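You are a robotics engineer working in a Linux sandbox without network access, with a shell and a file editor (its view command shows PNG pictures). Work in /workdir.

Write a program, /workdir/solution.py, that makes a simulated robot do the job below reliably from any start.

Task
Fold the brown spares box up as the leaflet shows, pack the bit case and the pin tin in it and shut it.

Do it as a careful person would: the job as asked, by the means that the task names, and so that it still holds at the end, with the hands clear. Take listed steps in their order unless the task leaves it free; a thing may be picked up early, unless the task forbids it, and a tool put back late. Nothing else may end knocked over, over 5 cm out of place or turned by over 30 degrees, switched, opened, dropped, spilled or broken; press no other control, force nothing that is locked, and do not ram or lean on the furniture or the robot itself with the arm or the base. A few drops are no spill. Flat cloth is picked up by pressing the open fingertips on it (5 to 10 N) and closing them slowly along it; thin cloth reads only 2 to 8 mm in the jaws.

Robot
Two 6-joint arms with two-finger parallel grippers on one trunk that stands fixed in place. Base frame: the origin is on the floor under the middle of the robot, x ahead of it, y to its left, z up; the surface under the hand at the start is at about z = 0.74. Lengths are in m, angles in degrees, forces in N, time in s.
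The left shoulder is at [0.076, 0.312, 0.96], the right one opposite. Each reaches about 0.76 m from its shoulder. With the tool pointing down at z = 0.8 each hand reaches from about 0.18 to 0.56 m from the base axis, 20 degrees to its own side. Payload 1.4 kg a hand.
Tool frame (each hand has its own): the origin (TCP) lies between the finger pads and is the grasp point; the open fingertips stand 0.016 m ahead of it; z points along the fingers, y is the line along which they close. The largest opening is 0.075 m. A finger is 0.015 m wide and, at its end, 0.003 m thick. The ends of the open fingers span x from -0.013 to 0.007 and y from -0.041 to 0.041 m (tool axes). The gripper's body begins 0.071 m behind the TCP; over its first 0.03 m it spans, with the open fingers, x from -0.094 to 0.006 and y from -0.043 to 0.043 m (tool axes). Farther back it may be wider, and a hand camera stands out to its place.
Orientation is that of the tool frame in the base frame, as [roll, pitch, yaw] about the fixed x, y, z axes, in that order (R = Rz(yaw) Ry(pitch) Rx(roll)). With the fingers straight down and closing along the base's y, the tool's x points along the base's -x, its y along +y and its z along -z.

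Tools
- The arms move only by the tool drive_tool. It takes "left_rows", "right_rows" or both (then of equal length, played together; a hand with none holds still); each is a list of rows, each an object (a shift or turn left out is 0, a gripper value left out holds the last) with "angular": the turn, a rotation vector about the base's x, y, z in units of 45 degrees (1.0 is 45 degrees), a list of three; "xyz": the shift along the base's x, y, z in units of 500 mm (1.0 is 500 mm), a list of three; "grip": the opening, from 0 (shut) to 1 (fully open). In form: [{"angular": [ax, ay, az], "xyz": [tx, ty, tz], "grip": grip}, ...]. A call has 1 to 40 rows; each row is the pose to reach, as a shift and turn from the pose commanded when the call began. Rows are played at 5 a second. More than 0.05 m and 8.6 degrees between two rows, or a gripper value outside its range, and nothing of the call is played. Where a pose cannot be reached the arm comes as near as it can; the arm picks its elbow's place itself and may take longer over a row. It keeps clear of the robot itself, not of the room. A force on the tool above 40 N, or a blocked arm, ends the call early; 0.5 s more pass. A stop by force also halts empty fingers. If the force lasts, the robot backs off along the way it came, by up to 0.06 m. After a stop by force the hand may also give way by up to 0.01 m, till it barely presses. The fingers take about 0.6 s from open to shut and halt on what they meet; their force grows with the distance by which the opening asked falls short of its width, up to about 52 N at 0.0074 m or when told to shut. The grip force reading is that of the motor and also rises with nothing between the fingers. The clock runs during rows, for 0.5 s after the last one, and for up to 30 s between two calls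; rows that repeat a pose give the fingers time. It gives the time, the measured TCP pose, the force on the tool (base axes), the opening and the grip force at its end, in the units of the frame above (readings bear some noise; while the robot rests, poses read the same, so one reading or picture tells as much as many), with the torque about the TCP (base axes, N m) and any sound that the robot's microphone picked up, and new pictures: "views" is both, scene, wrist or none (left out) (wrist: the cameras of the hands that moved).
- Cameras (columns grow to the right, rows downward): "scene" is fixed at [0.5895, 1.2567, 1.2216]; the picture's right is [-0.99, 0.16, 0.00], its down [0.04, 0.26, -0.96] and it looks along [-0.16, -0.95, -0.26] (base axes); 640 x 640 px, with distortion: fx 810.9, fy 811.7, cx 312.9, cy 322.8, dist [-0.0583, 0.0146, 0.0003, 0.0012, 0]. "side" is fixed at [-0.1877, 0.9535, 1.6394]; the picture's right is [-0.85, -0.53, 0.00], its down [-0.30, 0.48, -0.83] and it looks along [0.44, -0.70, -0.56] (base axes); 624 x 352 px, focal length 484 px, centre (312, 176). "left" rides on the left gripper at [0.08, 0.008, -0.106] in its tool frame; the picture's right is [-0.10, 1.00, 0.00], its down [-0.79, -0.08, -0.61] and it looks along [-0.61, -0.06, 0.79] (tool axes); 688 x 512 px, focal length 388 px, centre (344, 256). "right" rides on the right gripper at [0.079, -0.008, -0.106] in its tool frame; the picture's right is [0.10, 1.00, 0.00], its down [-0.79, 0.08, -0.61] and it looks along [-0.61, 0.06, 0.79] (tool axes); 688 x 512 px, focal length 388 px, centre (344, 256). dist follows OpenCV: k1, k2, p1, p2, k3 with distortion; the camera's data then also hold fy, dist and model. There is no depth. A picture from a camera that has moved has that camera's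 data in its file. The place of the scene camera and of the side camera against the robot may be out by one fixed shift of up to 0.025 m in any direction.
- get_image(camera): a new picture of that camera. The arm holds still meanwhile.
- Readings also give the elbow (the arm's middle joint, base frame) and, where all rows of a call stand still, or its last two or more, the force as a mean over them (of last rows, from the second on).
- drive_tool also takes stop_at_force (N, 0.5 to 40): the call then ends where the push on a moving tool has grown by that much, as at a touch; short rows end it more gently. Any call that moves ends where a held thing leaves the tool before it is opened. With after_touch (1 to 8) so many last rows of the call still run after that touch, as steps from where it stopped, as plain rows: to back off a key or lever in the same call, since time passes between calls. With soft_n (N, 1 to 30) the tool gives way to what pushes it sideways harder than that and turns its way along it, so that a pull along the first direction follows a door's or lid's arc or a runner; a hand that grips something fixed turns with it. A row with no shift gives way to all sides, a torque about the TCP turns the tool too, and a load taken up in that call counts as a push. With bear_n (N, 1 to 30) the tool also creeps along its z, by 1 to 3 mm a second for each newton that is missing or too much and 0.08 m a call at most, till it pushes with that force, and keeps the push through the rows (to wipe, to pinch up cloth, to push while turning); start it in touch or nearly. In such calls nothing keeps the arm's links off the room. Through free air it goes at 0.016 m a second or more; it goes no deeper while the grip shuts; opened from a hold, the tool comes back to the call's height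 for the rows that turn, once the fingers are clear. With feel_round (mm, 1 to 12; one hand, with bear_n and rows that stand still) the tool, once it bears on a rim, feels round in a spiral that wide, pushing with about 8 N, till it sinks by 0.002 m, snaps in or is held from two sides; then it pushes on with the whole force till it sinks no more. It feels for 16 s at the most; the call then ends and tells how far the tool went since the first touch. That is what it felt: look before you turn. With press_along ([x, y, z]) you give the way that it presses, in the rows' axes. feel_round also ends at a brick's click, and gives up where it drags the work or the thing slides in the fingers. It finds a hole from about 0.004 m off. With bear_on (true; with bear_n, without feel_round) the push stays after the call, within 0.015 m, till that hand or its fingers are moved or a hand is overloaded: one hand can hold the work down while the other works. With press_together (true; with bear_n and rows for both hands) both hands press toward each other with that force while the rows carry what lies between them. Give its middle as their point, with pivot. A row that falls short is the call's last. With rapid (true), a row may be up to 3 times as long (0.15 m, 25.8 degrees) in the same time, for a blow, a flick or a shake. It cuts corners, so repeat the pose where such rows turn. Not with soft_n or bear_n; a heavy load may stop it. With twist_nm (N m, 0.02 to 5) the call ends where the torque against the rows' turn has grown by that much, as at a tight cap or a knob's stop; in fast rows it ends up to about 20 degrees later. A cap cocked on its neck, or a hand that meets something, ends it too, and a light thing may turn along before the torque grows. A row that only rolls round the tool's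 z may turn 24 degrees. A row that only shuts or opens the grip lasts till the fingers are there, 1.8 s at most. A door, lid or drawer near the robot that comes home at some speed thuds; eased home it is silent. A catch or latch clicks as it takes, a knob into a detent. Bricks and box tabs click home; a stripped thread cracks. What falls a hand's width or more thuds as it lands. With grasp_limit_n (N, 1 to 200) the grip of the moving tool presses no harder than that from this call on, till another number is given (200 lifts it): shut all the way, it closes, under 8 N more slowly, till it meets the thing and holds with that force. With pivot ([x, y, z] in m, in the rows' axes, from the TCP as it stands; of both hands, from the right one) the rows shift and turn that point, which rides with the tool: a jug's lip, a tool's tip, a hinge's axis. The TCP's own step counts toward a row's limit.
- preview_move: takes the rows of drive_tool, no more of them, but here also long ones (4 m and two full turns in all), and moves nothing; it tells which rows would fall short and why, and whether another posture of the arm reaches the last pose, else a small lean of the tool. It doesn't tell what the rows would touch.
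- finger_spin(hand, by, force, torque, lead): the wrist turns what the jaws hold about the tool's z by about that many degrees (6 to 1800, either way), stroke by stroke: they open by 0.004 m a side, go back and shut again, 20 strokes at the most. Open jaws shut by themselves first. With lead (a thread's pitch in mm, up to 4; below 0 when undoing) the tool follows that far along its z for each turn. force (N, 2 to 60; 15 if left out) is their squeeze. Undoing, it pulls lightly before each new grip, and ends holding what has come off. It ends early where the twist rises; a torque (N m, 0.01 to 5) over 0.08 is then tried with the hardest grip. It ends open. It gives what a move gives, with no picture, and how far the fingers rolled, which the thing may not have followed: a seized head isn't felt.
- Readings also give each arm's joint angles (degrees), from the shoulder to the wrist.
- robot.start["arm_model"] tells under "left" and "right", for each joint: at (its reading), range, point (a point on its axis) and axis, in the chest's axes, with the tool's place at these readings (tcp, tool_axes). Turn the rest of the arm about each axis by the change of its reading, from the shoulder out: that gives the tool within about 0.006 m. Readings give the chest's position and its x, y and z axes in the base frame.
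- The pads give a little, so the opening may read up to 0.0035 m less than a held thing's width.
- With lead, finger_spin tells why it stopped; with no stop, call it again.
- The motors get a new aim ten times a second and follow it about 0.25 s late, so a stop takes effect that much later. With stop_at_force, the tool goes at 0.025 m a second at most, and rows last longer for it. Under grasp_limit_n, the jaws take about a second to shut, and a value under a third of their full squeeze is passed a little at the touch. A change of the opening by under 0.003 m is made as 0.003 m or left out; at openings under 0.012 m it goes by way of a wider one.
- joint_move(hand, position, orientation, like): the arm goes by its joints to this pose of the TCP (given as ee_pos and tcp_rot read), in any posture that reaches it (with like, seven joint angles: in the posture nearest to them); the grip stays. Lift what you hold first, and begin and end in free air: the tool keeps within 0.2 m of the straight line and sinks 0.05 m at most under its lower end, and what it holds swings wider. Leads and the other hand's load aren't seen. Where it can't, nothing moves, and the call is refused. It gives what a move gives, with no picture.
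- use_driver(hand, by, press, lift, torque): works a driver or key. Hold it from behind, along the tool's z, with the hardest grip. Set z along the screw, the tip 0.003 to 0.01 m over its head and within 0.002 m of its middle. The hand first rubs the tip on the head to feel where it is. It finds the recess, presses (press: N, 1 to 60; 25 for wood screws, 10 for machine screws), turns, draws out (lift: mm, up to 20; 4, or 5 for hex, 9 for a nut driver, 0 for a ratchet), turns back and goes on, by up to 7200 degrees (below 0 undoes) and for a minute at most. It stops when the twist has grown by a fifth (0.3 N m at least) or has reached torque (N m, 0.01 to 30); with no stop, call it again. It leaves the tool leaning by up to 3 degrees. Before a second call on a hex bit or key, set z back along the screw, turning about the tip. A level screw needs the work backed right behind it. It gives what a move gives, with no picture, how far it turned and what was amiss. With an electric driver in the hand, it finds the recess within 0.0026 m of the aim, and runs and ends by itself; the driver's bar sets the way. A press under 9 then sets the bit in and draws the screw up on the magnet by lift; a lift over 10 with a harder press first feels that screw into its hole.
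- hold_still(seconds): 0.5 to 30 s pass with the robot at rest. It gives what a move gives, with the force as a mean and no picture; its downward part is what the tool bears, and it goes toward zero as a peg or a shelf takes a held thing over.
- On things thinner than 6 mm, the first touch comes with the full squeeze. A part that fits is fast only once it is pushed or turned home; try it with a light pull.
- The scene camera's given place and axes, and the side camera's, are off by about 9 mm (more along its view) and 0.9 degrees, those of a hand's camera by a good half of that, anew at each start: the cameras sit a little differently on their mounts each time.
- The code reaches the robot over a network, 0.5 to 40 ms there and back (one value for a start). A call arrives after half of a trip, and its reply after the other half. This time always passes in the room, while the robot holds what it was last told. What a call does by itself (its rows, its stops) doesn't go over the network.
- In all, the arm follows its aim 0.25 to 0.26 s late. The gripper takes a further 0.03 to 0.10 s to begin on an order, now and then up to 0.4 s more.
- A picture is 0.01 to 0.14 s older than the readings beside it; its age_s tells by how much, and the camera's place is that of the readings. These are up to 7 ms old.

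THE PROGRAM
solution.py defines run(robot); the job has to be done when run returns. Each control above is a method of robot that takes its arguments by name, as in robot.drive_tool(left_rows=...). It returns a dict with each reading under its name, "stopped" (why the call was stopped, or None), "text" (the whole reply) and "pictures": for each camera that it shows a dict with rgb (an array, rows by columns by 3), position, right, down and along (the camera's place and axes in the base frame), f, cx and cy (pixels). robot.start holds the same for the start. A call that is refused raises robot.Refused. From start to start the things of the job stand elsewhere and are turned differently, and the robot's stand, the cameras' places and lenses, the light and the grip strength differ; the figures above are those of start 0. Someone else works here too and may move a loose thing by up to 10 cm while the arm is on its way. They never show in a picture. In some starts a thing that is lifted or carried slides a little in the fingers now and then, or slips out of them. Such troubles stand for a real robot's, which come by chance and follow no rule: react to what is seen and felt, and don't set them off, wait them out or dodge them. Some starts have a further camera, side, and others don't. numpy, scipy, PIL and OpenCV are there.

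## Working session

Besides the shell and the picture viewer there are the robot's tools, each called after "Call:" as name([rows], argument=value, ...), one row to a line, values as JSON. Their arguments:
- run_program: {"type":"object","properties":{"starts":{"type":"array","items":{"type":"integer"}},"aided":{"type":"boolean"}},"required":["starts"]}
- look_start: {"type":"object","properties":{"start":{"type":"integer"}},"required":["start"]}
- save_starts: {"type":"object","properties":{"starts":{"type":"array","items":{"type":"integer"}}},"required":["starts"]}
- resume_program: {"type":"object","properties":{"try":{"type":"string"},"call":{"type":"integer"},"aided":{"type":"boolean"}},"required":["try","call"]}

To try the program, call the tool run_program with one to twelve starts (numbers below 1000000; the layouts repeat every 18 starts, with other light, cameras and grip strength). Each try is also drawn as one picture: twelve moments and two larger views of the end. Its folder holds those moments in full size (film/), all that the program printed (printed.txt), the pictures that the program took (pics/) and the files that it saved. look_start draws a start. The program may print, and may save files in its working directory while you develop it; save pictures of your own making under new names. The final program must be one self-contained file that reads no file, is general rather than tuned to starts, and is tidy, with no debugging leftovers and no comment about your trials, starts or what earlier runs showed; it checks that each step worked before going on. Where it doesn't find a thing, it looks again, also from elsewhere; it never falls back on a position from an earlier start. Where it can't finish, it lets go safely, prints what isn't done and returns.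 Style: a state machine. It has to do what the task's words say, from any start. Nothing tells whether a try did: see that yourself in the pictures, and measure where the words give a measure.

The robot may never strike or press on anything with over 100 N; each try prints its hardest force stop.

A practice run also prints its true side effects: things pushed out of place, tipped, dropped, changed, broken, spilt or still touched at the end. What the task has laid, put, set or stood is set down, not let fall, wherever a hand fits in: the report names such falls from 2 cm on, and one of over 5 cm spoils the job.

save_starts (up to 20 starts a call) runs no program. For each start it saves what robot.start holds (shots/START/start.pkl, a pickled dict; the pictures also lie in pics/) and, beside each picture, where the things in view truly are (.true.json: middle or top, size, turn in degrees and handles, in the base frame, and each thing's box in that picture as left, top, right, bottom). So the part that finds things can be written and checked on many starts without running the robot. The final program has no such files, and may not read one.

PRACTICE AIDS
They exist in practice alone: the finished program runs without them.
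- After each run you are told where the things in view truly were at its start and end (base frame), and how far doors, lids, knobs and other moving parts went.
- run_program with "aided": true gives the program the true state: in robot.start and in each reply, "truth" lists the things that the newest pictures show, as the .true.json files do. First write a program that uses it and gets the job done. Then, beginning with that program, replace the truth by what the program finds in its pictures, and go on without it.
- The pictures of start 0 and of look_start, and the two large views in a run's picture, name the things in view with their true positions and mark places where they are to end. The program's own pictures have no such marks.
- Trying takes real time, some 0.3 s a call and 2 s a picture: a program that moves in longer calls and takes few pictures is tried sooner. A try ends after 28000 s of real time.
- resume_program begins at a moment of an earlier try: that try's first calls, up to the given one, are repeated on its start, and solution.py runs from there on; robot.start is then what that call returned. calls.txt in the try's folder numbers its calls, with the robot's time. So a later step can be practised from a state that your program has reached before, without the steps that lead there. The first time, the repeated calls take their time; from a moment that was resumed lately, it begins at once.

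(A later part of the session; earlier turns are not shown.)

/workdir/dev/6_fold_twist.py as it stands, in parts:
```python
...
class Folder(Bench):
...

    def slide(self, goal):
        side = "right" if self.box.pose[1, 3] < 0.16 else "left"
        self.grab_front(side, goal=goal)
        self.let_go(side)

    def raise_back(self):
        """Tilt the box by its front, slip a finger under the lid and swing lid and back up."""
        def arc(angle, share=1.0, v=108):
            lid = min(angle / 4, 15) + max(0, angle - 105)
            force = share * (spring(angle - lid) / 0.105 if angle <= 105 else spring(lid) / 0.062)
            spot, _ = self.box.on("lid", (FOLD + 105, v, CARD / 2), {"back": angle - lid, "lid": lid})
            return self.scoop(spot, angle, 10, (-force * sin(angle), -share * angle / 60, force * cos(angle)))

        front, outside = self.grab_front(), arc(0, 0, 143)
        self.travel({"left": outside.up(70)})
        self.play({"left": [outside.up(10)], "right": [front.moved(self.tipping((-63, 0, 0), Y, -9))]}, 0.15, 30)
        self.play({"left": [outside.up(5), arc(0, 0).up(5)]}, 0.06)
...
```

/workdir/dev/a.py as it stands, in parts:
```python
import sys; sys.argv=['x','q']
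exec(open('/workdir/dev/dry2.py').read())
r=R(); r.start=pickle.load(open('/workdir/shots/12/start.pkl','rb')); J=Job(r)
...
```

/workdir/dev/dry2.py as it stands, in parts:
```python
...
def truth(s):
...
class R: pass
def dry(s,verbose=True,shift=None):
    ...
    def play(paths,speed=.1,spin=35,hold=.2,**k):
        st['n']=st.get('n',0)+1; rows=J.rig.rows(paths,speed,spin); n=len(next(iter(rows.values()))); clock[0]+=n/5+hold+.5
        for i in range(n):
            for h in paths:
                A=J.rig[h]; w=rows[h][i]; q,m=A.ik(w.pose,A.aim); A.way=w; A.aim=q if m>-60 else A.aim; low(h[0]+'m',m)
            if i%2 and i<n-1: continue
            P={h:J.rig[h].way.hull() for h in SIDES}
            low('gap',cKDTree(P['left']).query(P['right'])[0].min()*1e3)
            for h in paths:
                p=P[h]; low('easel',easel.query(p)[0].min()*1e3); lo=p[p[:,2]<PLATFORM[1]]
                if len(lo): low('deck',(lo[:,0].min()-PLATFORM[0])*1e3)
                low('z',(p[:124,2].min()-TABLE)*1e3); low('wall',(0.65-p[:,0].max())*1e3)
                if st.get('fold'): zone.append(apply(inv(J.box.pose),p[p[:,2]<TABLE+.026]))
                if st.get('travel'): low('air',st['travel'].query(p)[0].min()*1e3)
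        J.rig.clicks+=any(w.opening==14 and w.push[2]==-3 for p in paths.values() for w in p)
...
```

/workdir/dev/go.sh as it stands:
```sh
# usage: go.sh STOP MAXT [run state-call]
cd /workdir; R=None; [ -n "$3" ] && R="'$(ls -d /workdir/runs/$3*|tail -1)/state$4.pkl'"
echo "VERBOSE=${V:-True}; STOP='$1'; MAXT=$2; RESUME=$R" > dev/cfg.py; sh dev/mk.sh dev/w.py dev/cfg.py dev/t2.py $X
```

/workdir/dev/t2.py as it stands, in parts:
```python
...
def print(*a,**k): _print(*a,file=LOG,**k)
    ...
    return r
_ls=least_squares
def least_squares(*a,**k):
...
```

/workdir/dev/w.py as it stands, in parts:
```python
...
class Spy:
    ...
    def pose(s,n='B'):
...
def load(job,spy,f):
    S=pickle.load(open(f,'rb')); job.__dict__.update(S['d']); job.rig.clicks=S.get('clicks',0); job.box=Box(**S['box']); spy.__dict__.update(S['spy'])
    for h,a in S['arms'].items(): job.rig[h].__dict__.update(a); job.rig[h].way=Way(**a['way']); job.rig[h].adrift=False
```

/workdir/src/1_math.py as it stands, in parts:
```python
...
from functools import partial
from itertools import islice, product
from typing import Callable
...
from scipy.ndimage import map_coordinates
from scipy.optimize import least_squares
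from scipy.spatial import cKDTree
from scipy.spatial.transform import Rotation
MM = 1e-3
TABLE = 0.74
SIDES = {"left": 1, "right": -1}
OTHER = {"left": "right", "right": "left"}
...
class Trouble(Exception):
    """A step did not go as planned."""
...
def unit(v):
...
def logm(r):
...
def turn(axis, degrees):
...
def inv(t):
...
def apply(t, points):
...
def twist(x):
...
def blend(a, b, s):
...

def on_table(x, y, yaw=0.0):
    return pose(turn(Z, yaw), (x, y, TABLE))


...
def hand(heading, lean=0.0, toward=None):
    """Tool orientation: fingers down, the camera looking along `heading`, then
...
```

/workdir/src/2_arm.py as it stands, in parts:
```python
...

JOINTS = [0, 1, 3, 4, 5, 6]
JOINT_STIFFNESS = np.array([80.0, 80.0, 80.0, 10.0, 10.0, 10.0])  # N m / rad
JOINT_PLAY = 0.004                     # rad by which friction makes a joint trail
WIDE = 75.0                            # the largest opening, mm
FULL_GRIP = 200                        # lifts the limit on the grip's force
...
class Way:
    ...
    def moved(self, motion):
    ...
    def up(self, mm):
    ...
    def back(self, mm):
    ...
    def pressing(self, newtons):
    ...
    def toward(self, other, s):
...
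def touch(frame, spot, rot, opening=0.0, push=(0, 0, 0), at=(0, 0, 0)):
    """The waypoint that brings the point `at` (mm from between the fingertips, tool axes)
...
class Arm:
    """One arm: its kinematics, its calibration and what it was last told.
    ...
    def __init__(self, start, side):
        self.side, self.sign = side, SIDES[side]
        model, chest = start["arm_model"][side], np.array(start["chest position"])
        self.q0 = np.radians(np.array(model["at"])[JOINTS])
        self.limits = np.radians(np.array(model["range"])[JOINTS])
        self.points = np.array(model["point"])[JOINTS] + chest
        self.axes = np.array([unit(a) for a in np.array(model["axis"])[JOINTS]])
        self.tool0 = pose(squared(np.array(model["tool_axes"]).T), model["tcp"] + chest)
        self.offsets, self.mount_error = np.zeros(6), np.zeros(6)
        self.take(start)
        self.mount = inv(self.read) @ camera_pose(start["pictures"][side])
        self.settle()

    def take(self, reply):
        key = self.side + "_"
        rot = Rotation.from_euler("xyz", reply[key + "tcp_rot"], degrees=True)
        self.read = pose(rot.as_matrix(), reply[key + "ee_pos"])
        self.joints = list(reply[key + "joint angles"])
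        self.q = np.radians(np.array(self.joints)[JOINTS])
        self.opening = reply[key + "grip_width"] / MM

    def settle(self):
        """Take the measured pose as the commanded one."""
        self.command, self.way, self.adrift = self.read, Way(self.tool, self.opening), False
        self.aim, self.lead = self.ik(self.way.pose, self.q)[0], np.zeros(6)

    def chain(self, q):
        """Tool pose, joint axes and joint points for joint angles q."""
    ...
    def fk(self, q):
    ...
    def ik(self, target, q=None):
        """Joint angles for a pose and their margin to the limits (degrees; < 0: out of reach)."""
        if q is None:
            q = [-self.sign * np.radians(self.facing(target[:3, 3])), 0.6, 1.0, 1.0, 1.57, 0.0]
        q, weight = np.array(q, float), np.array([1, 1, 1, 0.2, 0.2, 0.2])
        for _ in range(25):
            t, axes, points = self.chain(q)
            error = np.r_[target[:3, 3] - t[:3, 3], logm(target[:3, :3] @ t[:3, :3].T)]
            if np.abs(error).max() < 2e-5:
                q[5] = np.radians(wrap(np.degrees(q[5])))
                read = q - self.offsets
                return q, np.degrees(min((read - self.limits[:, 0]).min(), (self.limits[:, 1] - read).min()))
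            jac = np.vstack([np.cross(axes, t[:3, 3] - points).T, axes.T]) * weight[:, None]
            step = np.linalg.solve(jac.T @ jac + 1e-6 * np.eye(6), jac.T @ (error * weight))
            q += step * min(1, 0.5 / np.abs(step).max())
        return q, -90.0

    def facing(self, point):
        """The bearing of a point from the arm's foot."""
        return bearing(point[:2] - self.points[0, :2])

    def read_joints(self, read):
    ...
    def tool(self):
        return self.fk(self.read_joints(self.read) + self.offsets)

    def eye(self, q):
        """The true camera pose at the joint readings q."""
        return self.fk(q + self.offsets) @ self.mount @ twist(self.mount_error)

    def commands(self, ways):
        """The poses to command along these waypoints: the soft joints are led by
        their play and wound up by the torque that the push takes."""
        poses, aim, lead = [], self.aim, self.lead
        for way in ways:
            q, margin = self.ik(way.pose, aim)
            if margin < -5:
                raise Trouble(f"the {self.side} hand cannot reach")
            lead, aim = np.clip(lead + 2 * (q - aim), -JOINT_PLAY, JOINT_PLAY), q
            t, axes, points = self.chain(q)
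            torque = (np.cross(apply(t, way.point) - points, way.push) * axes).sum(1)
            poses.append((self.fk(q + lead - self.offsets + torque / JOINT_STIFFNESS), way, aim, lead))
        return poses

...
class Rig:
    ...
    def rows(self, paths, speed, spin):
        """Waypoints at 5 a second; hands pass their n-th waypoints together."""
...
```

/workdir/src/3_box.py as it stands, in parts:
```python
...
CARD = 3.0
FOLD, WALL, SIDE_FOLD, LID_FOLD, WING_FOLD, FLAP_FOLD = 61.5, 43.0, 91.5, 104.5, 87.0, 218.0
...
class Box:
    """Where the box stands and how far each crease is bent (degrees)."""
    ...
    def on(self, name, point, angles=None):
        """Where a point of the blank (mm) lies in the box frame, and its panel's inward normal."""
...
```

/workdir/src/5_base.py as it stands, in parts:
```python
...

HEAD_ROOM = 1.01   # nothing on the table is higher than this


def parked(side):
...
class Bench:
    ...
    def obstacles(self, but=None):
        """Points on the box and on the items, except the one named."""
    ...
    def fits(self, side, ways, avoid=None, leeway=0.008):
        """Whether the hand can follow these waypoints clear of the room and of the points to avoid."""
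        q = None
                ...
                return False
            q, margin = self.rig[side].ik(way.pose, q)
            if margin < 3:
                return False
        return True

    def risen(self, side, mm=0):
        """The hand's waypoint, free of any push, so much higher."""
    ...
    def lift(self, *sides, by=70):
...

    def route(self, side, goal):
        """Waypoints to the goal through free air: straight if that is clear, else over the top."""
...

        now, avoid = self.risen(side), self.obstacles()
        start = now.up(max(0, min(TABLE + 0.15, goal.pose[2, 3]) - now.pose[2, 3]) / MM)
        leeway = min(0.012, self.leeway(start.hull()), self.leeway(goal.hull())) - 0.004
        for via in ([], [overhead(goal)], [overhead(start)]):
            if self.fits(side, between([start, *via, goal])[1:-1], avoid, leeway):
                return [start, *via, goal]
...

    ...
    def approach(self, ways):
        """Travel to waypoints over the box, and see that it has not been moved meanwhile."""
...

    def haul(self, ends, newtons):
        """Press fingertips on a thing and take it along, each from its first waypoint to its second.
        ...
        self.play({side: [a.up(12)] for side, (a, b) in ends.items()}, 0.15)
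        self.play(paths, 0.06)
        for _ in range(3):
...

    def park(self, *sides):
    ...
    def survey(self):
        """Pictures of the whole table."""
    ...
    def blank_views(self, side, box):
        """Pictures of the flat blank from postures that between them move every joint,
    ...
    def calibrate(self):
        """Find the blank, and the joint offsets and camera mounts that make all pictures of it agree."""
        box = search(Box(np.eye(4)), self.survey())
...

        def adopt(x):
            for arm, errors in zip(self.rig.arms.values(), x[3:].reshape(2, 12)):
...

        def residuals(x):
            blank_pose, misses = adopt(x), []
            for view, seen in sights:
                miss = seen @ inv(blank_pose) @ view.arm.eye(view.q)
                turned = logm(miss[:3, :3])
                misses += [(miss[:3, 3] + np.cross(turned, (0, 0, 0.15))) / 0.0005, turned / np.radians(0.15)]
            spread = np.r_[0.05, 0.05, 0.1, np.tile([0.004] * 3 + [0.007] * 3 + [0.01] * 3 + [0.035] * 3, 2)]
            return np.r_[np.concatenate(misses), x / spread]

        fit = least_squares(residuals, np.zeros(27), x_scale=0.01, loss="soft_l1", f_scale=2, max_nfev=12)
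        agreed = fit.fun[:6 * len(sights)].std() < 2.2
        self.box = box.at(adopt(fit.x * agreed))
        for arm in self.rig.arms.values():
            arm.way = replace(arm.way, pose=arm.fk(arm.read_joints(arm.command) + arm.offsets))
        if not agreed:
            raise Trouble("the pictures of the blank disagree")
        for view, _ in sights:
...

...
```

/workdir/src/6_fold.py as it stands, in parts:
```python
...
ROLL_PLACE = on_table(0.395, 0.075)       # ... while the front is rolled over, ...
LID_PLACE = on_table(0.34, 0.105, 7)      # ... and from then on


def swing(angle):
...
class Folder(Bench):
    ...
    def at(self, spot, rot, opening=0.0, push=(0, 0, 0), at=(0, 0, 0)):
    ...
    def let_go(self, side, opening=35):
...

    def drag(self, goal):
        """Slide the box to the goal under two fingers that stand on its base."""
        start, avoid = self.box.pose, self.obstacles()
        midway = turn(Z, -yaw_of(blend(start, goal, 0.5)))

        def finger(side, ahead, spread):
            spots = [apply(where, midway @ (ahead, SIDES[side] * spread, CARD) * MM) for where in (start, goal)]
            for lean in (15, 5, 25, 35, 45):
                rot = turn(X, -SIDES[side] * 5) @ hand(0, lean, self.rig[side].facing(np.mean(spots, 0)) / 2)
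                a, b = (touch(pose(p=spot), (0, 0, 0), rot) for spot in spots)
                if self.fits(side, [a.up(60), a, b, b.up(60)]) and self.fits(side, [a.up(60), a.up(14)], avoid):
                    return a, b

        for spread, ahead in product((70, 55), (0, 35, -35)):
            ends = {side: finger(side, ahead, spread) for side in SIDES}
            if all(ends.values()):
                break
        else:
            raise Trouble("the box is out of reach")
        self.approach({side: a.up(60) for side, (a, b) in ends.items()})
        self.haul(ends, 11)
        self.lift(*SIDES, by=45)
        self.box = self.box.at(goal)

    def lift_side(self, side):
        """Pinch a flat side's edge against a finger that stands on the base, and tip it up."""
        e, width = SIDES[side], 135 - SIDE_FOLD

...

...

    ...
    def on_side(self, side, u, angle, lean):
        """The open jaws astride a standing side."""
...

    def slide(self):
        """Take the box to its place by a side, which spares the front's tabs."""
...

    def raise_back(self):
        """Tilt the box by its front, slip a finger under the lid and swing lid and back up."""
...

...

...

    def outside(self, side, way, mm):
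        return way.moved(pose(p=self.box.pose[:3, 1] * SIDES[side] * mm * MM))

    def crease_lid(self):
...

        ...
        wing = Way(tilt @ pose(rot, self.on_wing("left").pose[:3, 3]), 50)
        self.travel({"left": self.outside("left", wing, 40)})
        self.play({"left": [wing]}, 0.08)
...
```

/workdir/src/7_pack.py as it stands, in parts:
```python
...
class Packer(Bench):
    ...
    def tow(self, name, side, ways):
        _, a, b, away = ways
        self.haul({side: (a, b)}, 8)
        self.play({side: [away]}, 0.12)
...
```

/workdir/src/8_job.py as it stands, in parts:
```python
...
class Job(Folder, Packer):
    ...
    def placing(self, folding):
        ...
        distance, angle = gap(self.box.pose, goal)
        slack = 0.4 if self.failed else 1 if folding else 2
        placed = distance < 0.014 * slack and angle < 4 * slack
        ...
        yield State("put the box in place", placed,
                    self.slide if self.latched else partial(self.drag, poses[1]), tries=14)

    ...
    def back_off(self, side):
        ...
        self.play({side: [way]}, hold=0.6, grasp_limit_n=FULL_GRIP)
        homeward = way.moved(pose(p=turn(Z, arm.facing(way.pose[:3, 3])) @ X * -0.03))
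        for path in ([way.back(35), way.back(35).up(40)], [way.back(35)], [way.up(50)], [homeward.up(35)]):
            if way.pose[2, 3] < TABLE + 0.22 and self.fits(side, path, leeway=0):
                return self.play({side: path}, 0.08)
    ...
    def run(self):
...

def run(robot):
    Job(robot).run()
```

```bash
cd /workdir; python3 - <<'E'
import re
def sub(p,a,b):
    s=open(p).read(); assert s.count(a)==1,(p,a,s.count(a)); open(p,'w').write(s.replace(a,b))
p='src/1_math.py'
sub(p,"from scipy.optimize import least_squares\n","")
sub(p,"from itertools import islice, product","from itertools import islice, permutations, product")
sub(p,"def on_table(",'''def robust_fit(residuals, spread):
    """The parameters, expected within `spread` of zero, that make the residuals least; outliers count less."""
    x = np.zeros(len(spread))
    for step in range(6):
        misses = residuals(x)
        if step < 2:
            rates = np.array([(residuals(x + nudge) - misses) / 1e-5 for nudge in np.eye(len(x)) * 1e-5])
        weighted = rates / (1 + (step >= 2) * (misses / 3) ** 2)
        x = x - np.linalg.solve(weighted @ rates.T + np.diag(spread ** -2), weighted @ misses + x / spread ** 2)
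    return x


def on_table(''')
p='src/2_arm.py'
sub(p,"WIDE = 75.0 ","""JOINT_SAG = np.array([0.0, 0.024, 0.03, 0.11, 0.13, 0.1])         # rad for each m of the hand's lever
HAND_WEIGHT = (-0.02, 0.0, -0.113)     # where the hand's weight acts, tool frame
WIDE = 75.0 """)
sub(p,"self.offsets, self.mount_error = np.zeros(6), np.zeros(6)","self.calibrate(np.zeros(18))")
sub(p,'''    def take(self, reply):''','''    def calibrate(self, errors):
        """Adopt the errors of the camera's mount, of the joints' zeros and of the arm's foot, six each."""
        self.mount_error, self.offsets = twist(errors[:6]), errors[6:12]
        self.foot_error = pose(p=self.points[0]) @ twist(errors[12:]) @ pose(p=-self.points[0])

    def take(self, reply):''')
sub(p,"self.aim, self.lead = self.ik(self.way.pose, self.q)[0], np.zeros(6)","self.aim, self.lead = self.reach(self.way, self.q)[0], np.zeros(6)")
sub(p,'''    def facing(self, point):''','''    def reach(self, way, q=None):
        """The true joint angles for a waypoint, and their margin."""
        return self.ik(inv(self.foot_error) @ way.pose, q)

    def torques(self, q, point, force):
        """The joint torques of a force (base axes) at a point of the tool."""
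        t, axes, points = self.chain(q)
        return (np.cross(apply(t, point) - points, force) * axes).sum(1)

    def misreading(self, q):
        """By how much the true joint angles exceed the motors' readings."""
        return self.offsets + JOINT_SAG * self.torques(q, HAND_WEIGHT, -Z)

    def truly(self, q):
        """The true tool pose at the joint readings q."""
        return self.foot_error @ self.fk(q + self.misreading(q))

    def facing(self, point):''')
sub(p,"return self.fk(self.read_joints(self.read) + self.offsets)","return self.truly(self.read_joints(self.read))")
sub(p,"return self.fk(q + self.offsets) @ self.mount @ twist(self.mount_error)","return self.truly(q) @ self.mount @ self.mount_error")
sub(p,"q, margin = self.ik(way.pose, aim)","q, margin = self.reach(way, aim)")
sub(p,'''            t, axes, points = self.chain(q)
            torque = (np.cross(apply(t, way.point) - points, way.push) * axes).sum(1)
            poses.append((self.fk(q + lead - self.offsets + torque / JOINT_STIFFNESS), way, aim, lead))''','''            wind_up = self.torques(q, way.point, way.push) / JOINT_STIFFNESS
            poses.append((self.fk(q - self.misreading(q - self.offsets) + lead + wind_up), way, aim, lead))''')
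p='src/5_base.py'
sub(p,"q, margin = self.rig[side].ik(way.pose, q)","q, margin = self.rig[side].reach(way, q)")
s=open(p).read(); a=s.index("        def adopt(x):"); b=s.index("        if not agreed:")
s=s[:a]+'''        def residuals(x):
            for arm, errors in zip(self.rig.arms.values(), x[3:].reshape(2, 18)):
                arm.calibrate(errors)
            self.box, misses = box.at(box.pose @ twist((x[0], x[1], 0, 0, 0, x[2]))), []
            for view, seen in sights:
                miss = seen @ inv(self.box.pose) @ view.arm.eye(view.q)
                turned = logm(miss[:3, :3])
                misses += [(miss[:3, 3] + np.cross(turned, (0, 0, 0.15))) / 0.0005, turned / np.radians(0.15)]
            return np.concatenate(misses)

        fit = robust_fit(residuals, np.r_[0.05, 0.05, 0.1, ARM_ERRORS, ARM_ERRORS])
        agreed = np.abs(residuals(fit)).mean() < 1.5
        residuals(fit * agreed)
        for arm in self.rig.arms.values():
            arm.way = replace(arm.way, pose=arm.truly(arm.read_joints(arm.command)))
'''+s[b:]
s=s.replace('''HEAD_ROOM = 1.01   # nothing on the table is higher than this
''','''HEAD_ROOM = 1.01   # nothing on the table is higher than this
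ARM_ERRORS = np.repeat((0.005, 0.007, 0.01, 0.035, 0.006, 0.005), 3)   # their usual sizes, as in Arm.calibrate
''').replace("and the joint offsets and camera mounts that make","and the errors of the arms that make")
a=s.index("    def haul("); b=s.index("        self.play(paths, 0.06)")
s=s[:a]+'''    def haul(self, tracks, newtons):
        """Press fingertips on a thing and take it along their tracks. The soft arms trail, so they are led on."""
        paths = {side: [track[0], track[0].pressing(newtons)] for side, track in tracks.items()}
        for side, track in tracks.items():
            for a, b in zip(track, track[1:]):
                push = newtons * (0.55 * unit(b.pose[:3, 3] - a.pose[:3, 3]) - Z)
                paths[side] += [replace(a.toward(b, s), push=push) for s in (0.2, 1)]
        self.play({side: [track[0].up(12)] for side, track in tracks.items()}, 0.15)
'''+s[b:]
open(p,'w').write(s)
p='src/6_fold.py'; s=open(p).read(); a=s.index("    def drag("); b=s.index("    def lift_side(")
s=s[:a]+'''    def drag(self, goal):
        """Slide the flat blank to the goal under two fingers. To turn it, they stand near its panels' corners."""
        avoid, poses = self.obstacles(), [blend(self.box.pose, goal, s) for s in np.linspace(0, 1.04, 5)]
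        spots = [np.array([apply(where, np.array((u, e * v, CARD)) * MM) for where in poses])
                 for u, v in DRAG_SPOTS for e in (1, -1) if v < SIDE_FOLD or self.box[NAMED[e] + " side"] < 5]

        def track(side, path):
            for lean in (15, 5, 25, 35, 45):
                rot = turn(X, -SIDES[side] * 5) @ hand(0, lean, self.rig[side].facing(path.mean(0)) / 2)
                ways = [touch(pose(p=spot), (0, 0, 0), rot) for spot in path]
                if (self.fits(side, [ways[0].up(60), *ways, ways[-1].up(60)])
                        and self.fits(side, [ways[0].up(60), ways[0].up(14)], avoid)):
                    return ways

        pairs = [(left, right) for left, right in permutations(spots, 2) if (left - right)[:, 1].min() > 0.125]
        for pair in sorted(pairs, key=lambda pair: np.linalg.norm((pair[0] - pair[1])[2] - Y * 0.225)):
            tracks = {side: track(side, path) for side, path in zip(SIDES, pair)}
            if all(tracks.values()):
                self.approach({side: ways[0].up(60) for side, ways in tracks.items()})
                self.haul(tracks, 11)
                self.lift(*SIDES, by=45)
                self.box = self.box.at(goal)
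                return
        raise Trouble("the blank is out of reach")

'''+s[b:]
s=s.replace('''for u, v in DRAG_SPOTS for e in (1, -1) if v < SIDE_FOLD or self.box[NAMED[e] + " side"] < 5]''','''for side, e in SIDES.items() for u, v in DRAG_SPOTS if v < SIDE_FOLD or self.box[side + " side"] < 5]''')
s=s.replace('''# ... and from then on
''','''# ... and from then on
DRAG_SPOTS = ((0, 113), (48, 76), (-48, 76), (-83, 74), (-130, 68), (83, 74), (120, 70), (200, 70))
''')
a=s.index("    def slide("); b=s.index("    def raise_back(")
s=s[:a]+'''    def slide(self, goal):
        """Take the box to the goal by a standing side, which spares the front's tabs."""
        motion, avoid = goal @ inv(self.box.pose), self.obstacles()
        for u, lean, side in product((-10, 20, -30), (5, 17, -7, 30), self.standing_sides()):
            way = self.on_side(side, u, self.box[side + " side"], lean).up(7)
            ways = [way.up(65), way, way.moved(motion), way.moved(motion).up(65)]
            if self.fits(side, ways) and self.fits(side, [way.up(65), way.up(35)], avoid):
                self.park(OTHER[side])
                self.take(side, way, CARD, FULL_GRIP, goal)
                return self.let_go(side, 30)
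        raise Trouble("the box is out of reach")

    def standing_sides(self):
        return [side for side in SIDES if self.box[side + " side"] > 55]

'''+s[b:]
open(p,'w').write(s)
sub('src/7_pack.py','self.haul({side: (a, b)}, 8)','self.haul({side: [a, b]}, 8)')
p='src/8_job.py'
sub(p,"slack = 0.4 if self.failed else 1 if folding else 2","slack = 0.4 if self.failed else 2 if not folding else 1.2 if self.box[\"left side\"] > 9 else 0.7")
sub(p,'''                    self.slide if self.latched else partial(self.drag, poses[1]), tries=14)''','''                    partial(self.slide if self.standing_sides() else self.drag, poses[1]), tries=14)''')
p='dev/w.py'; s=open(p).read(); a=s.index("_ls=least_squares"); b=s.index("def run(robot)")
s=s[:a]+'''_rf=robust_fit
def robust_fit(res,sp):
    x=_rf(res,sp); f=res(x); print('cal rms %.2f mean %.2f'%(f.std(),np.abs(f).mean()),len(f)//6,*[(a[:3]*1e3,np.degrees(a[6:12]),a[12:15]*1e3) for a in x[3:].reshape(2,18)]); return x
'''+s[b:]
s=s.replace("for h,a in S['arms'].items(): job.rig[h].__dict__.update(a);","for h,a in S['arms'].items(): a['mount_error']=a['mount_error'] if a['mount_error'].ndim==2 else twist(a['mount_error']); job.rig[h].__dict__.update(a);")
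open(p,'w').write(s)
s=open('dev/dry2.py').read().replace("A.ik(w.pose,A.aim)","A.reach(w,A.aim)"); open('dev/dry2.py','w').write(s)
E
cat > /tmp/b.py <<'E'
import sys; A=sys.argv[1:]; __name__='x'; exec(open('/tmp/a.py').read())
class V: pass
for s in range(18):
    r=R(); r.start=pickle.load(open(f'/workdir/shots/{s}/start.pkl','rb')); J=Job(r); b=truth(s)['brown spares box']; box=Box(on_table(*b['centre'][:2],b['yaw']+90))
    n=[0]
    def play(paths,speed=.1,spin=35,hold=.2,**k):
        for h,ws in J.rig.rows(paths,speed,spin).items():
            a=J.rig[h]
            try: a.command,a.way,a.aim,a.lead=a.commands(ws)[-1]
            except Trouble:
                q=a.aim
                for w in ws: q,m=a.reach(w,q); print('    ',np.degrees(q).round(),round(m))
                raise
    J.play=play; J.rig.view=lambda h:n.__setitem__(0,n[0]+1); match=lambda *a:(0,); refine=lambda *a,**k:(0,0,0)
    try:
        J.survey()
        for h in('right','left'): J.park(OTHER[h]); J.blank_views(h,box)
        J.survey()
    except Trouble as t: print(s,t)
    print(s,n)
print(np.degrees(J.rig['right'].limits))
E
python3 /tmp/b.py
```

```text
0 [26]
1 [26]
2 [26]
3 [26]
4 [26]
5 [26]
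6 [26]
7 [26]
8 [26]
9 [26]
10 [26]
     [ 50.  78.   5.  94. 111.  37.] -90
     [ 50.  58.  41.  78. 111.  37.] -90
     [ 50.  61.  27.  84. 109.  31.] 4
     [ 50.  50.  43.  76. 106.  24.] 12
     [ 49.  42.  50.  72. 103.  18.] 16
     [48. 36. 55. 70. 99. 12.] 18
     [47. 31. 58. 69. 95.  6.] 19
     [46. 27. 58. 70. 90. -0.] 18
     [44. 18. 71. 66. 92.  4.] 22
     [42. 10. 81. 64. 93.  7.] 24
     [40.  3. 89. 64. 94. 10.] 24
     [37. -4. 96. 64. 95. 12.] 24
     [ 33. -11. 101.  65.  96.  13.] 23
     [ 28. -16. 106.  67.  96.  14.] 21
     [ 21. -22. 109.  69.  96.  13.] 19
     [ 13. -27. 112.  70.  95.  11.] 18
     [  3. -30. 114.  72.  93.   6.] 16
     [-10. -33. 115.  73.  90.   0.] 15
     [-10. -31. 116.  73.  89.  -3.] 15
     [-10. -28. 118.  72.  88.  -7.] 16
     [-10. -26. 119.  72.  87. -10.] 16
11 the right hand cannot reach
11 [13]
12 [26]
13 [26]
14 [26]
15 [26]
16 [26]
17 [26]
[[-148.  173.]
 [ -88.  118.]
 [   2.  175.]
 [ -88.   88.]
 [   2.  178.]
 [-118.  118.]]Traceback (most recent call last):
  File "<stdin>", line 145, in <module>
ValueError: substring not found
```

```bash
cd /workdir; python3 - <<'E'
def sub(p,a,b):
    s=open(p).read(); assert s.count(a)==1,(p,a,s.count(a)); open(p,'w').write(s.replace(a,b))
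p='dev/t2.py'; s=open(p).read(); a=s.index("_ls=least_squares"); b=s.index("def run(robot)")
s=s[:a]+'''_rf=robust_fit
def robust_fit(res,sp):
    x=_rf(res,sp); f=res(x); print('cal rms %.2f mean %.2f'%(f.std(),np.abs(f).mean()),len(f)//6,*[v for a in x[3:].reshape(2,18) for v in (a[:3]*1e3,np.degrees(a[6:12]),a[12:15]*1e3)]); return x
'''+s[b:]
open(p,'w').write(s)
import glob
for p in ('dev/w.py','dev/t2.py'):
    s=open(p).read()
    s=s.replace("for h,a in S['arms'].items(): job.rig[h].__dict__.update(a);","for h,a in S['arms'].items(): a['mount_error']=a['mount_error'] if a['mount_error'].ndim==2 else twist(a['mount_error']); job.rig[h].__dict__.update(a);")
    open(p,'w').write(s)
s=open('dev/dry2.py').read().replace("A.ik(w.pose,A.aim)","A.reach(w,A.aim)"); open('dev/dry2.py','w').write(s)
sub('src/5_base.py',"            if margin < 3:\n","            if margin < 3 or q[ELBOW] < np.radians(20):\n")
sub('src/2_arm.py',"JOINTS = [0, 1, 3, 4, 5, 6]\n","JOINTS, ELBOW = [0, 1, 3, 4, 5, 6], 2\n")
E
python3 /tmp/b.py | tr '\n' ' '; python3 dev/dry2.py q $(seq 0 17) 2>&1 | cut -c1-130
```

```text
0 [26] 1 [26] 2 [26] 3 [26] 4 [26] 5 [26] 6 [26] 7 [26] 8 [26] 9 [26] 10 [26]      [ 50.  78.   5.  94. 111.  37.] -90      [ 50.  58.  41.  78. 111.  37.] -90      [ 50.  61.  27.  84. 109.  31.] 4      [ 50.  50.  43.  76. 106.  24.] 12      [ 49.  42.  50.  72. 103.  18.] 16      [48. 36. 55. 70. 99. 12.] 18      [47. 31. 58. 69. 95.  6.] 19      [46. 27. 58. 70. 90. -0.] 18      [44. 18. 71. 66. 92.  4.] 22      [42. 10. 81. 64. 93.  7.] 24      [40.  3. 89. 64. 94. 10.] 24      [37. -4. 96. 64. 95. 12.] 24      [ 33. -11. 101.  65.  96.  13.] 23      [ 28. -16. 106.  67.  96.  14.] 21      [ 21. -22. 109.  69.  96.  13.] 19      [ 13. -27. 112.  70.  95.  11.] 18      [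  3. -30. 114.  72.  93.   6.] 16      [-10. -33. 115.  73.  90.   0.] 15      [-10. -31. 116.  73.  89.  -3.] 15      [-10. -28. 118.  72.  88.  -7.] 16      [-10. -26. 119.  72.  87. -10.] 16 11 the right hand cannot reach 11 [13] 12 [26] 13 [26] 14 [26] 15 [26] 16 [26] 17 [26] [[-148.  173.]  [ -88.  118.]  [   2.  175.]  [ -88.   88.]  [   2.  178.]  [-118.  118.]] 0  move the pin tin out of  carry left [350. 370.] 14  vias 0 t14 cpu0.3
0  pack the bit case tow right [ 350. -110.] deck=4#3 wall=-55#2 vias 0 t526 cpu0.9
0  pack the bit case carry right [344.3  70.3] -173  vias 0 t543 cpu0.3
0  pack the pin tin carry left [335.5 141.7] 7 deck=19#3 vias 0 t560 cpu0.3
1  move the pin tin out of  carry left [350. 370.] 14  vias 0 t14 cpu0.3
1  pack the bit case tow right [ 350. -110.]  vias 0 t525 cpu1.0
1  pack the bit case carry right [344.3  70.3] -173  vias 0 t541 cpu0.3
1  pack the pin tin carry left [335.5 141.7] 7 deck=19#3 vias 0 t558 cpu0.4
2  move the pin tin out of  carry left [350. 370.] 14  vias 0 t13 cpu0.2
2  pack the bit case carry right [344.3  70.3] 7  vias 0 t527 cpu0.3
2  pack the pin tin carry left [335.5 141.7] 7 deck=19#3 vias 0 t544 cpu0.3
3  move the pin tin out of  carry left [350. 370.] 14  vias 1 t40 cpu0.4
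3  pack the bit case carry right [344.3  70.3] -173 deck=29#3 vias 0 t531 cpu0.3
3  pack the pin tin carry left [335.5 141.7] 7 deck=19#3 vias 0 t548 cpu0.4
4  move the bit case out of tow right [ 350. -290.] deck=9#3 wall=-13#3 vias 1 t14 cpu1.0
4  move the pin tin out of  carry left [350. 370.] 14  vias 0 t50 cpu0.3
4  pack the bit case carry right [344.3  70.3] -173  vias 0 t544 cpu0.4
4  pack the pin tin carry left [335.5 141.7] 7 deck=19#3 vias 0 t560 cpu0.4
5  move the pin tin out of  carry left [350. 370.] 14 lm=10#2 vias 0 t16 cpu0.3
5  pack the bit case carry right [344.3  70.3] -173  vias 0 t532 cpu0.3
5  pack the pin tin carry left [335.5 141.7] 7 deck=19#3 vias 0 t549 cpu0.3
6  move the pin tin out of  carry left [350. 370.] 14  vias 0 t34 cpu0.2
6  pack the bit case tow right [ 350. -110.] deck=9#3 wall=-35#2 vias 0 t525 cpu0.9
6  pack the bit case carry right [344.3  70.3] 7  vias 0 t543 cpu0.3
6  pack the pin tin carry left [335.5 141.7] 7 deck=19#3 vias 0 t560 cpu0.3
7  move the pin tin out of  carry left [350. 370.] 14  vias 0 t36 cpu0.3
7  pack the bit case tow right [ 350. -110.] deck=18#3 vias 0 t526 cpu0.8
7  pack the bit case carry right [344.3  70.3] 7  vias 0 t542 cpu0.3
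7  pack the pin tin carry left [335.5 141.7] 7 deck=19#3 vias 0 t559 cpu0.4
8  move the bit case out of tow right [ 390. -310.]  vias 0 t10 cpu0.7
8  move the pin tin out of  carry left [350. 370.] -166 deck=6#3 vias 0 t25 cpu0.3
8  pack the bit case carry right [344.3  70.3] -173  vias 0 t541 cpu0.3
8  pack the pin tin carry left [335.5 141.7] -173 deck=19#3 vias 0 t558 cpu0.3
9  move the pin tin out of  carry left [350. 370.] -166  vias 0 t14 cpu0.2
9  pack the bit case carry right [344.3  70.3] 7  vias 0 t528 cpu0.3
9  pack the pin tin carry left [335.5 141.7] -173 deck=19#3 vias 0 t545 cpu0.4
10  move the pin tin out of  carry left [350. 370.] 14 lm=5#3 vias 0 t14 cpu0.2
10  pack the bit case carry right [344.3  70.3] 7  vias 0 t530 cpu0.3
10  pack the pin tin carry left [335.5 141.7] 7 deck=19#3 vias 0 t547 cpu0.3
11  move the pin tin out of  tow left [490. 430.] wall=-27#2 vias 0 t14 cpu1.4
11  pack the bit case tow right [ 350. -110.] deck=7#3 wall=-1#2 vias 0 t568 cpu0.9
11  pack the bit case carry right [344.3  70.3] 7  vias 0 t584 cpu0.3
11  pack the pin tin carry left [335.5 141.7] 7 deck=23#3 vias 1 t605 cpu0.4
12  move the pin tin out of  carry left [350. 370.] 14  vias 4 t44 cpu0.3
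12 !! pack the bit case carry right [ 350. -110.] -147 deck=17#3 easel=10#3 vias 0 t539 cpu0.3
12  pack the bit case carry right [344.3  70.3] -173  vias 0 t555 cpu0.2
12  pack the pin tin carry left [335.5 141.7] 7 deck=19#3 vias 4 t575 cpu0.4
13  move the pin tin out of  carry left [350. 370.] 14  vias 0 t35 cpu0.2
13  pack the bit case carry right [344.3  70.3] -173 deck=10#3 vias 0 t529 cpu0.3
13  pack the pin tin carry left [335.5 141.7] 7 deck=19#3 vias 0 t546 cpu0.3
14  move the pin tin out of  carry left [350. 370.] 14  vias 2 t38 cpu0.3
14 !! pack the bit case tow right [ 350. -110.] deck=6#3 easel=11#2 vias 0 t528 cpu0.9
14  pack the bit case carry right [344.3  70.3] -173  vias 0 t544 cpu0.3
14  pack the pin tin carry left [335.5 141.7] 7 deck=19#3 vias 0 t561 cpu0.3
15 !! move the bit case out of tow right [ 570. -150.] easel=6#4 wall=13#3 vias 4 t14 cpu1.8
15  move the pin tin out of  tow left [350. 370.]  vias 2 t50 cpu0.9
15  pack the bit case tow right [ 350. -110.] easel=24#3 wall=14#2 vias 0 t541 cpu1.0
15  pack the bit case carry right [344.3  70.3] -173  vias 0 t557 cpu0.3
15  pack the pin tin carry left [335.5 141.7] -173 deck=19#3 vias 0 t574 cpu0.3
16  move the pin tin out of  carry left [350. 370.] 14  vias 0 t14 cpu0.2
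16  pack the bit case tow right [ 350. -110.] deck=7#3 wall=-37#3 vias 0 t527 cpu1.0
16  pack the bit case carry right [344.3  70.3] -173  vias 0 t543 cpu0.3
16  pack the pin tin carry left [335.5 141.7] 7 deck=19#3 vias 0 t560 cpu0.3
17  move the pin tin out of  carry left [350. 370.] -166  vias 0 t13 cpu0.3
17  pack the bit case tow right [ 350. -110.] wall=24#3 vias 0 t525 cpu0.9
17  pack the bit case carry right [344.3  70.3] 7  vias 0 t541 cpu0.3
17  pack the pin tin carry left [335.5 141.7] -173 deck=19#3 vias 0 t558 cpu0.4
```

```bash
cd /workdir; python3 - <<'E'
def sub(p,a,b):
    s=open(p).read(); assert s.count(a)==1,(p,a,s.count(a)); open(p,'w').write(s.replace(a,b))
p='src/5_base.py'
sub(p,'''        now, avoid = self.risen(side), self.obstacles()
        start = now.up(max(0, min(TABLE + 0.15, goal.pose[2, 3]) - now.pose[2, 3]) / MM)
''','''        now, avoid = self.risen(side), self.obstacles()
        rise = max(0, min(TABLE + 0.15, goal.pose[2, 3]) - now.pose[2, 3]) / MM
        starts = (self.homeward(side, now.up(rise), mm) for mm in (0, 30, 60))
        start = next((way for way in starts if self.rig[side].reach(way)[1] > 0), now)
''')
sub(p,'''    def route(self''','''    def homeward(self, side, way, mm):
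        return way.moved(pose(p=turn(Z, self.rig[side].facing(way.pose[:3, 3])) @ X * -mm * MM))

    def route(self''')
p='src/8_job.py'
sub(p,'''        homeward = way.moved(pose(p=turn(Z, arm.facing(way.pose[:3, 3])) @ X * -0.03))
        for path in ([way.back(35), way.back(35).up(40)], [way.back(35)], [way.up(50)], [homeward.up(35)]):''','''        for path in ([way.back(35), way.back(35).up(40)], [way.back(35)], [way.up(50)],
                     [self.homeward(side, way, 30).up(35)]):''')
p='src/6_fold.py'
sub(p,'''    def outside(self, side, way, mm):
        return way.moved(pose(p=self.box.pose[:3, 1] * SIDES[side] * mm * MM))
''','''    def leftward(self, way, mm):
        return way.moved(pose(p=self.box.pose[:3, 1] * mm * MM))
''')
s=open(p).read().replace('self.outside("left", ','self.leftward('); open(p,'w').write(s)
E
python3 /tmp/b.py | tr '\n' ' '; python3 dev/dry2.py v 11 2>&1 | cut -c1-130; V=False sh dev/go.sh '' 4
```

```text
0 [26] 1 [26] 2 [26] 3 [26] 4 [26] 5 [26] 6 [26] 7 [26] 8 [26] 9 [26] 10 [26] 11 [26] 12 [26] 13 [26] 14 [26] 15 [26] 16 [26] 17 [26] [[-148.  173.]  [ -88.  118.]  [   2.  175.]  [ -88.   88.]  [   2.  178.]  [-118.  118.]] 11  move the pin tin out of  tow left [490. 430.] wall=-27#2 vias 0 t14 cpu1.3
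11  put the box in place  wall=23#1 vias 0 t34 cpu0.3
11  put the box in place   vias 0 t56 cpu0.4
11  put the box in place   vias 0 t77 cpu0.3
11  lift the left side   vias 0 t96 cpu0.2
11  fold the left side up   vias 0 t121 cpu0.3
11  lift the right side   vias 0 t141 cpu0.2
11  fold the right side up   vias 0 t165 cpu0.2
11  fold the left ears in  deck=4#12 vias 0 t217 cpu0.3
11  fold the right ears in  deck=4#12 vias 0 t269 cpu0.3
11  fold the front up  deck=10#2 lm=6#12 z=26#12 vias 0 t308 cpu0.3
11  roll the front over unti  air=29#7 deck=7#8 gap=26#21 vias 0 t352 cpu0.3
11  put the box in place   vias 0 t370 cpu0.2
11  fold the back up   vias 0 t403 cpu0.2
11  crease the lid  air=24#15 deck=12#5 lm=9#6 vias 0 t431 cpu0.2
11  fold the left wing in  air=10#15 vias 0 t476 cpu0.4
11  fold the right wing in  air=13#15 vias 0 t521 cpu0.4
11  fold the flap in  lm=2#9 z=28#5 vias 0 t552 cpu0.2
11  pack the bit case tow right [ 350. -110.] deck=7#3 wall=-1#2 vias 0 t568 cpu0.9
11  pack the bit case carry right [344.3  70.3] 7  vias 0 t584 cpu0.3
11  pack the pin tin carry left [335.5 141.7] 7 deck=23#3 vias 1 t605 cpu0.4
11  shut the lid  air=28#1 deck=8#6 gap=30#12 vias 1 t642 cpu0.4
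[[204.0, 217.0], [175.0, 224.0], [-101.0, 203.0], [-123.0, 79.0], [-97.0, -133.0], [-10.0, -174.0], [89.0, -151.0], [107.0, -118.0
```

Call:
run_program(starts=[11], aided=true)

```text
start 11: the program ran to its end; ended at 876 s after 432 calls; force stops 0; side effects: none; picture: runs/090_start11/film.png
truly, at the start (base frame, m): brown spares box middle [0.457, 0.059, 0.741], turned 163.0 degrees; bit case middle [0.609, -0.18, 0.749], turned 4.0 degrees; brown spares box inside top [0.456, 0.057, 0.743], turned 163.0 degrees; pin tin middle [0.635, 0.152, 0.749], turned 112.0 degrees; brown spares box right front ear middle [0.375, 0.174, 0.741], turned to -0.0 degrees (shut 90.0, open 0.0); brown spares box right side middle [0.349, 0.092, 0.741], turned to 0.0 degrees (shut 90.0, open 0.0); brown spares box wall top middle [0.489, 0.162, 0.741], turned to -0.0 degrees (shut 90.0, open 0.0); brown spares box front wall middle [0.482, 0.138, 0.741], turned to -0.0 degrees (shut 90.0, open 0.0); brown spares box inner wall middle [0.496, 0.185, 0.741], turned to 0.0 degrees (shut 90.0, open 0.0); brown spares box right back ear middle [0.325, 0.013, 0.741], turned to 0.0 degrees (shut 90.0, open 0.0); brown spares box back wall middle [0.432, -0.021, 0.741], turned to -0.0 degrees (shut 90.0, open 0.0); brown spares box right lid wing middle [0.31, -0.067, 0.741], turned to 0.0 degrees (shut 90.0, open 0.0); brown spares box left front ear middle [0.59, 0.106, 0.741], turned to -0.0 degrees (shut 90.0, open 0.0); brown spares box left side middle [0.565, 0.025, 0.741], turned to 0.0 degrees (shut 90.0, open 0.0); brown spares box lid middle [0.409, -0.095, 0.741], turned to -0.0 degrees (shut 90.0, open 0.0); box leaflet middle [0.626, -0.468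, 0.873], turned -93.0 degrees
truly, at the end (base frame, m): brown spares box middle [0.316, 0.104, 0.741], turned -85.0 degrees; bit case middle [0.322, 0.07, 0.752], turned 6.0 degrees; pin tin middle [0.313, 0.144, 0.752], turned 5.0 degrees; brown spares box left lid wing middle [0.313, 0.191, 0.772], turned to 90.6 degrees (shut 90.0, open 0.0); brown spares box left side middle [0.308, 0.196, 0.763], turned to 89.1 degrees (shut 90.0, open 0.0); brown spares box left front ear middle [0.252, 0.164, 0.763], turned to 89.5 degrees (shut 90.0, open 0.0); brown spares box wall top middle [0.258, 0.1, 0.785], turned to 77.6 degrees (shut 90.0, open 0.0); brown spares box left back ear middle [0.369, 0.176, 0.763], turned to 89.3 degrees (shut 90.0, open 0.0); brown spares box lid flap middle [0.266, 0.1, 0.773], turned to 88.6 degrees (shut 90.0, open 0.0); brown spares box lid middle [0.323, 0.105, 0.787], turned to 90.3 degrees (shut 90.0, open 0.0); brown spares box inner wall middle [0.261, 0.1, 0.765], turned to 101.3 degrees (shut 90.0, open 0.0); brown spares box front wall middle [0.254, 0.099, 0.763], turned to 89.5 degrees (shut 90.0, open 0.0); brown spares box back wall middle [0.379, 0.11, 0.763], turned to 86.8 degrees (shut 90.0, open 0.0); brown spares box right front ear middle [0.263, 0.035, 0.764], turned to 89.5 degrees (shut 90.0, open 0.0); brown spares box right lid wing middle [0.327, 0.019, 0.772], turned to 92.6 degrees (shut 90.0, open 0.0); brown spares box right side middle [0.324, 0.013, 0.763], turned to 88.7 degrees (shut 90.0, open 0.0)
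truly, parts that move: brown spares box right front ear turns from 90 (shut) to 0 (open) degrees: -0 at the start, -4.4 to 159.6 on the way, 89.5 at the end; brown spares box right side turns from 90 (shut) to 0 (open) degrees: 0 at the start, -0.1 to 136.5 on the way, 88.7 at the end; brown spares box wall top turns from 90 (shut) to 0 (open) degrees: -0 at the start, -0.2 to 83.8 on the way, 77.6 at the end; brown spares box front wall turns from 90 (shut) to 0 (open) degrees: -0 at the start, -0.2 to 91.4 on the way, 89.5 at the end; brown spares box inner wall turns from 90 (shut) to 0 (open) degrees: 0 at the start, 0 to 110.4 on the way, 101.3 at the end; brown spares box right back ear turns from 90 (shut) to 0 (open) degrees: 0 at the start, -4.4 to 161.4 on the way, 89.3 at the end; brown spares box back wall turns from 90 (shut) to 0 (open) degrees: -0 at the start, -0.6 to 90.6 on the way, 86.8 at the end; brown spares box right lid wing turns from 90 (shut) to 0 (open) degrees: 0 at the start, -0.1 to 167.5 on the way, 92.6 at the end
calls 432 real 1229 troubles 2 The box is folded, packed and shut.
```

```bash
cd /workdir; cat > dev/lg.sh <<'E'
cd /workdir; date; for r in $(ls -d runs/*|tail -${1:-1}); do echo $r; grep -v -E '^  #[0-9]* ([lr] \[|[a-z]*=| *box)|refine|^==' $r/log.txt | cut -c1-${2:-140}; done
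E
sh dev/lg.sh 1 200
```

```text
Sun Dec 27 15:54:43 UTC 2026
runs/090_start11
find the blank
cal rms 1.33 mean 0.94 15 [-0.8  1.6 -4.6] [-0.3 -0.6 -0.  -2.9 -1.3  1.6] [-0.4 -1.5  1.2] [ 4.7  3.9 -5. ] [-0.3  0.3 -0.1 -1.6  2.2 -0.1] [0.1 1.7 7.6]
off [10.3 -5.9] -0.6
put the box in place
put the box in place
put the box in place
move the pin tin out of the way
  #92 >> None ["left hand out of reach, approached as far as the arm can: row 36 (row 36: the arm would meet the robot's body; short by 0.012 m and 0.0 degrees)"]
  trouble: the left hand fell short
move the pin tin out of the way
  trouble: the pin tin is not where it was
find the pin tin
put the box in place
put the box in place
move the pin tin out of the way
put the box in place
lift the left side
fold the left side up
lift the right side
fold the right side up
fold the left ears in
fold the right ears in
fold the front up
roll the front over until its tabs click
  #281 >> None ['heard: click, click']
put the box in place
fold the back up
crease the lid
fold the left wing in
fold the right wing in
fold the flap in
pack the bit case
pack the pin tin
shut the lid
The box is folded, packed and shut.
```

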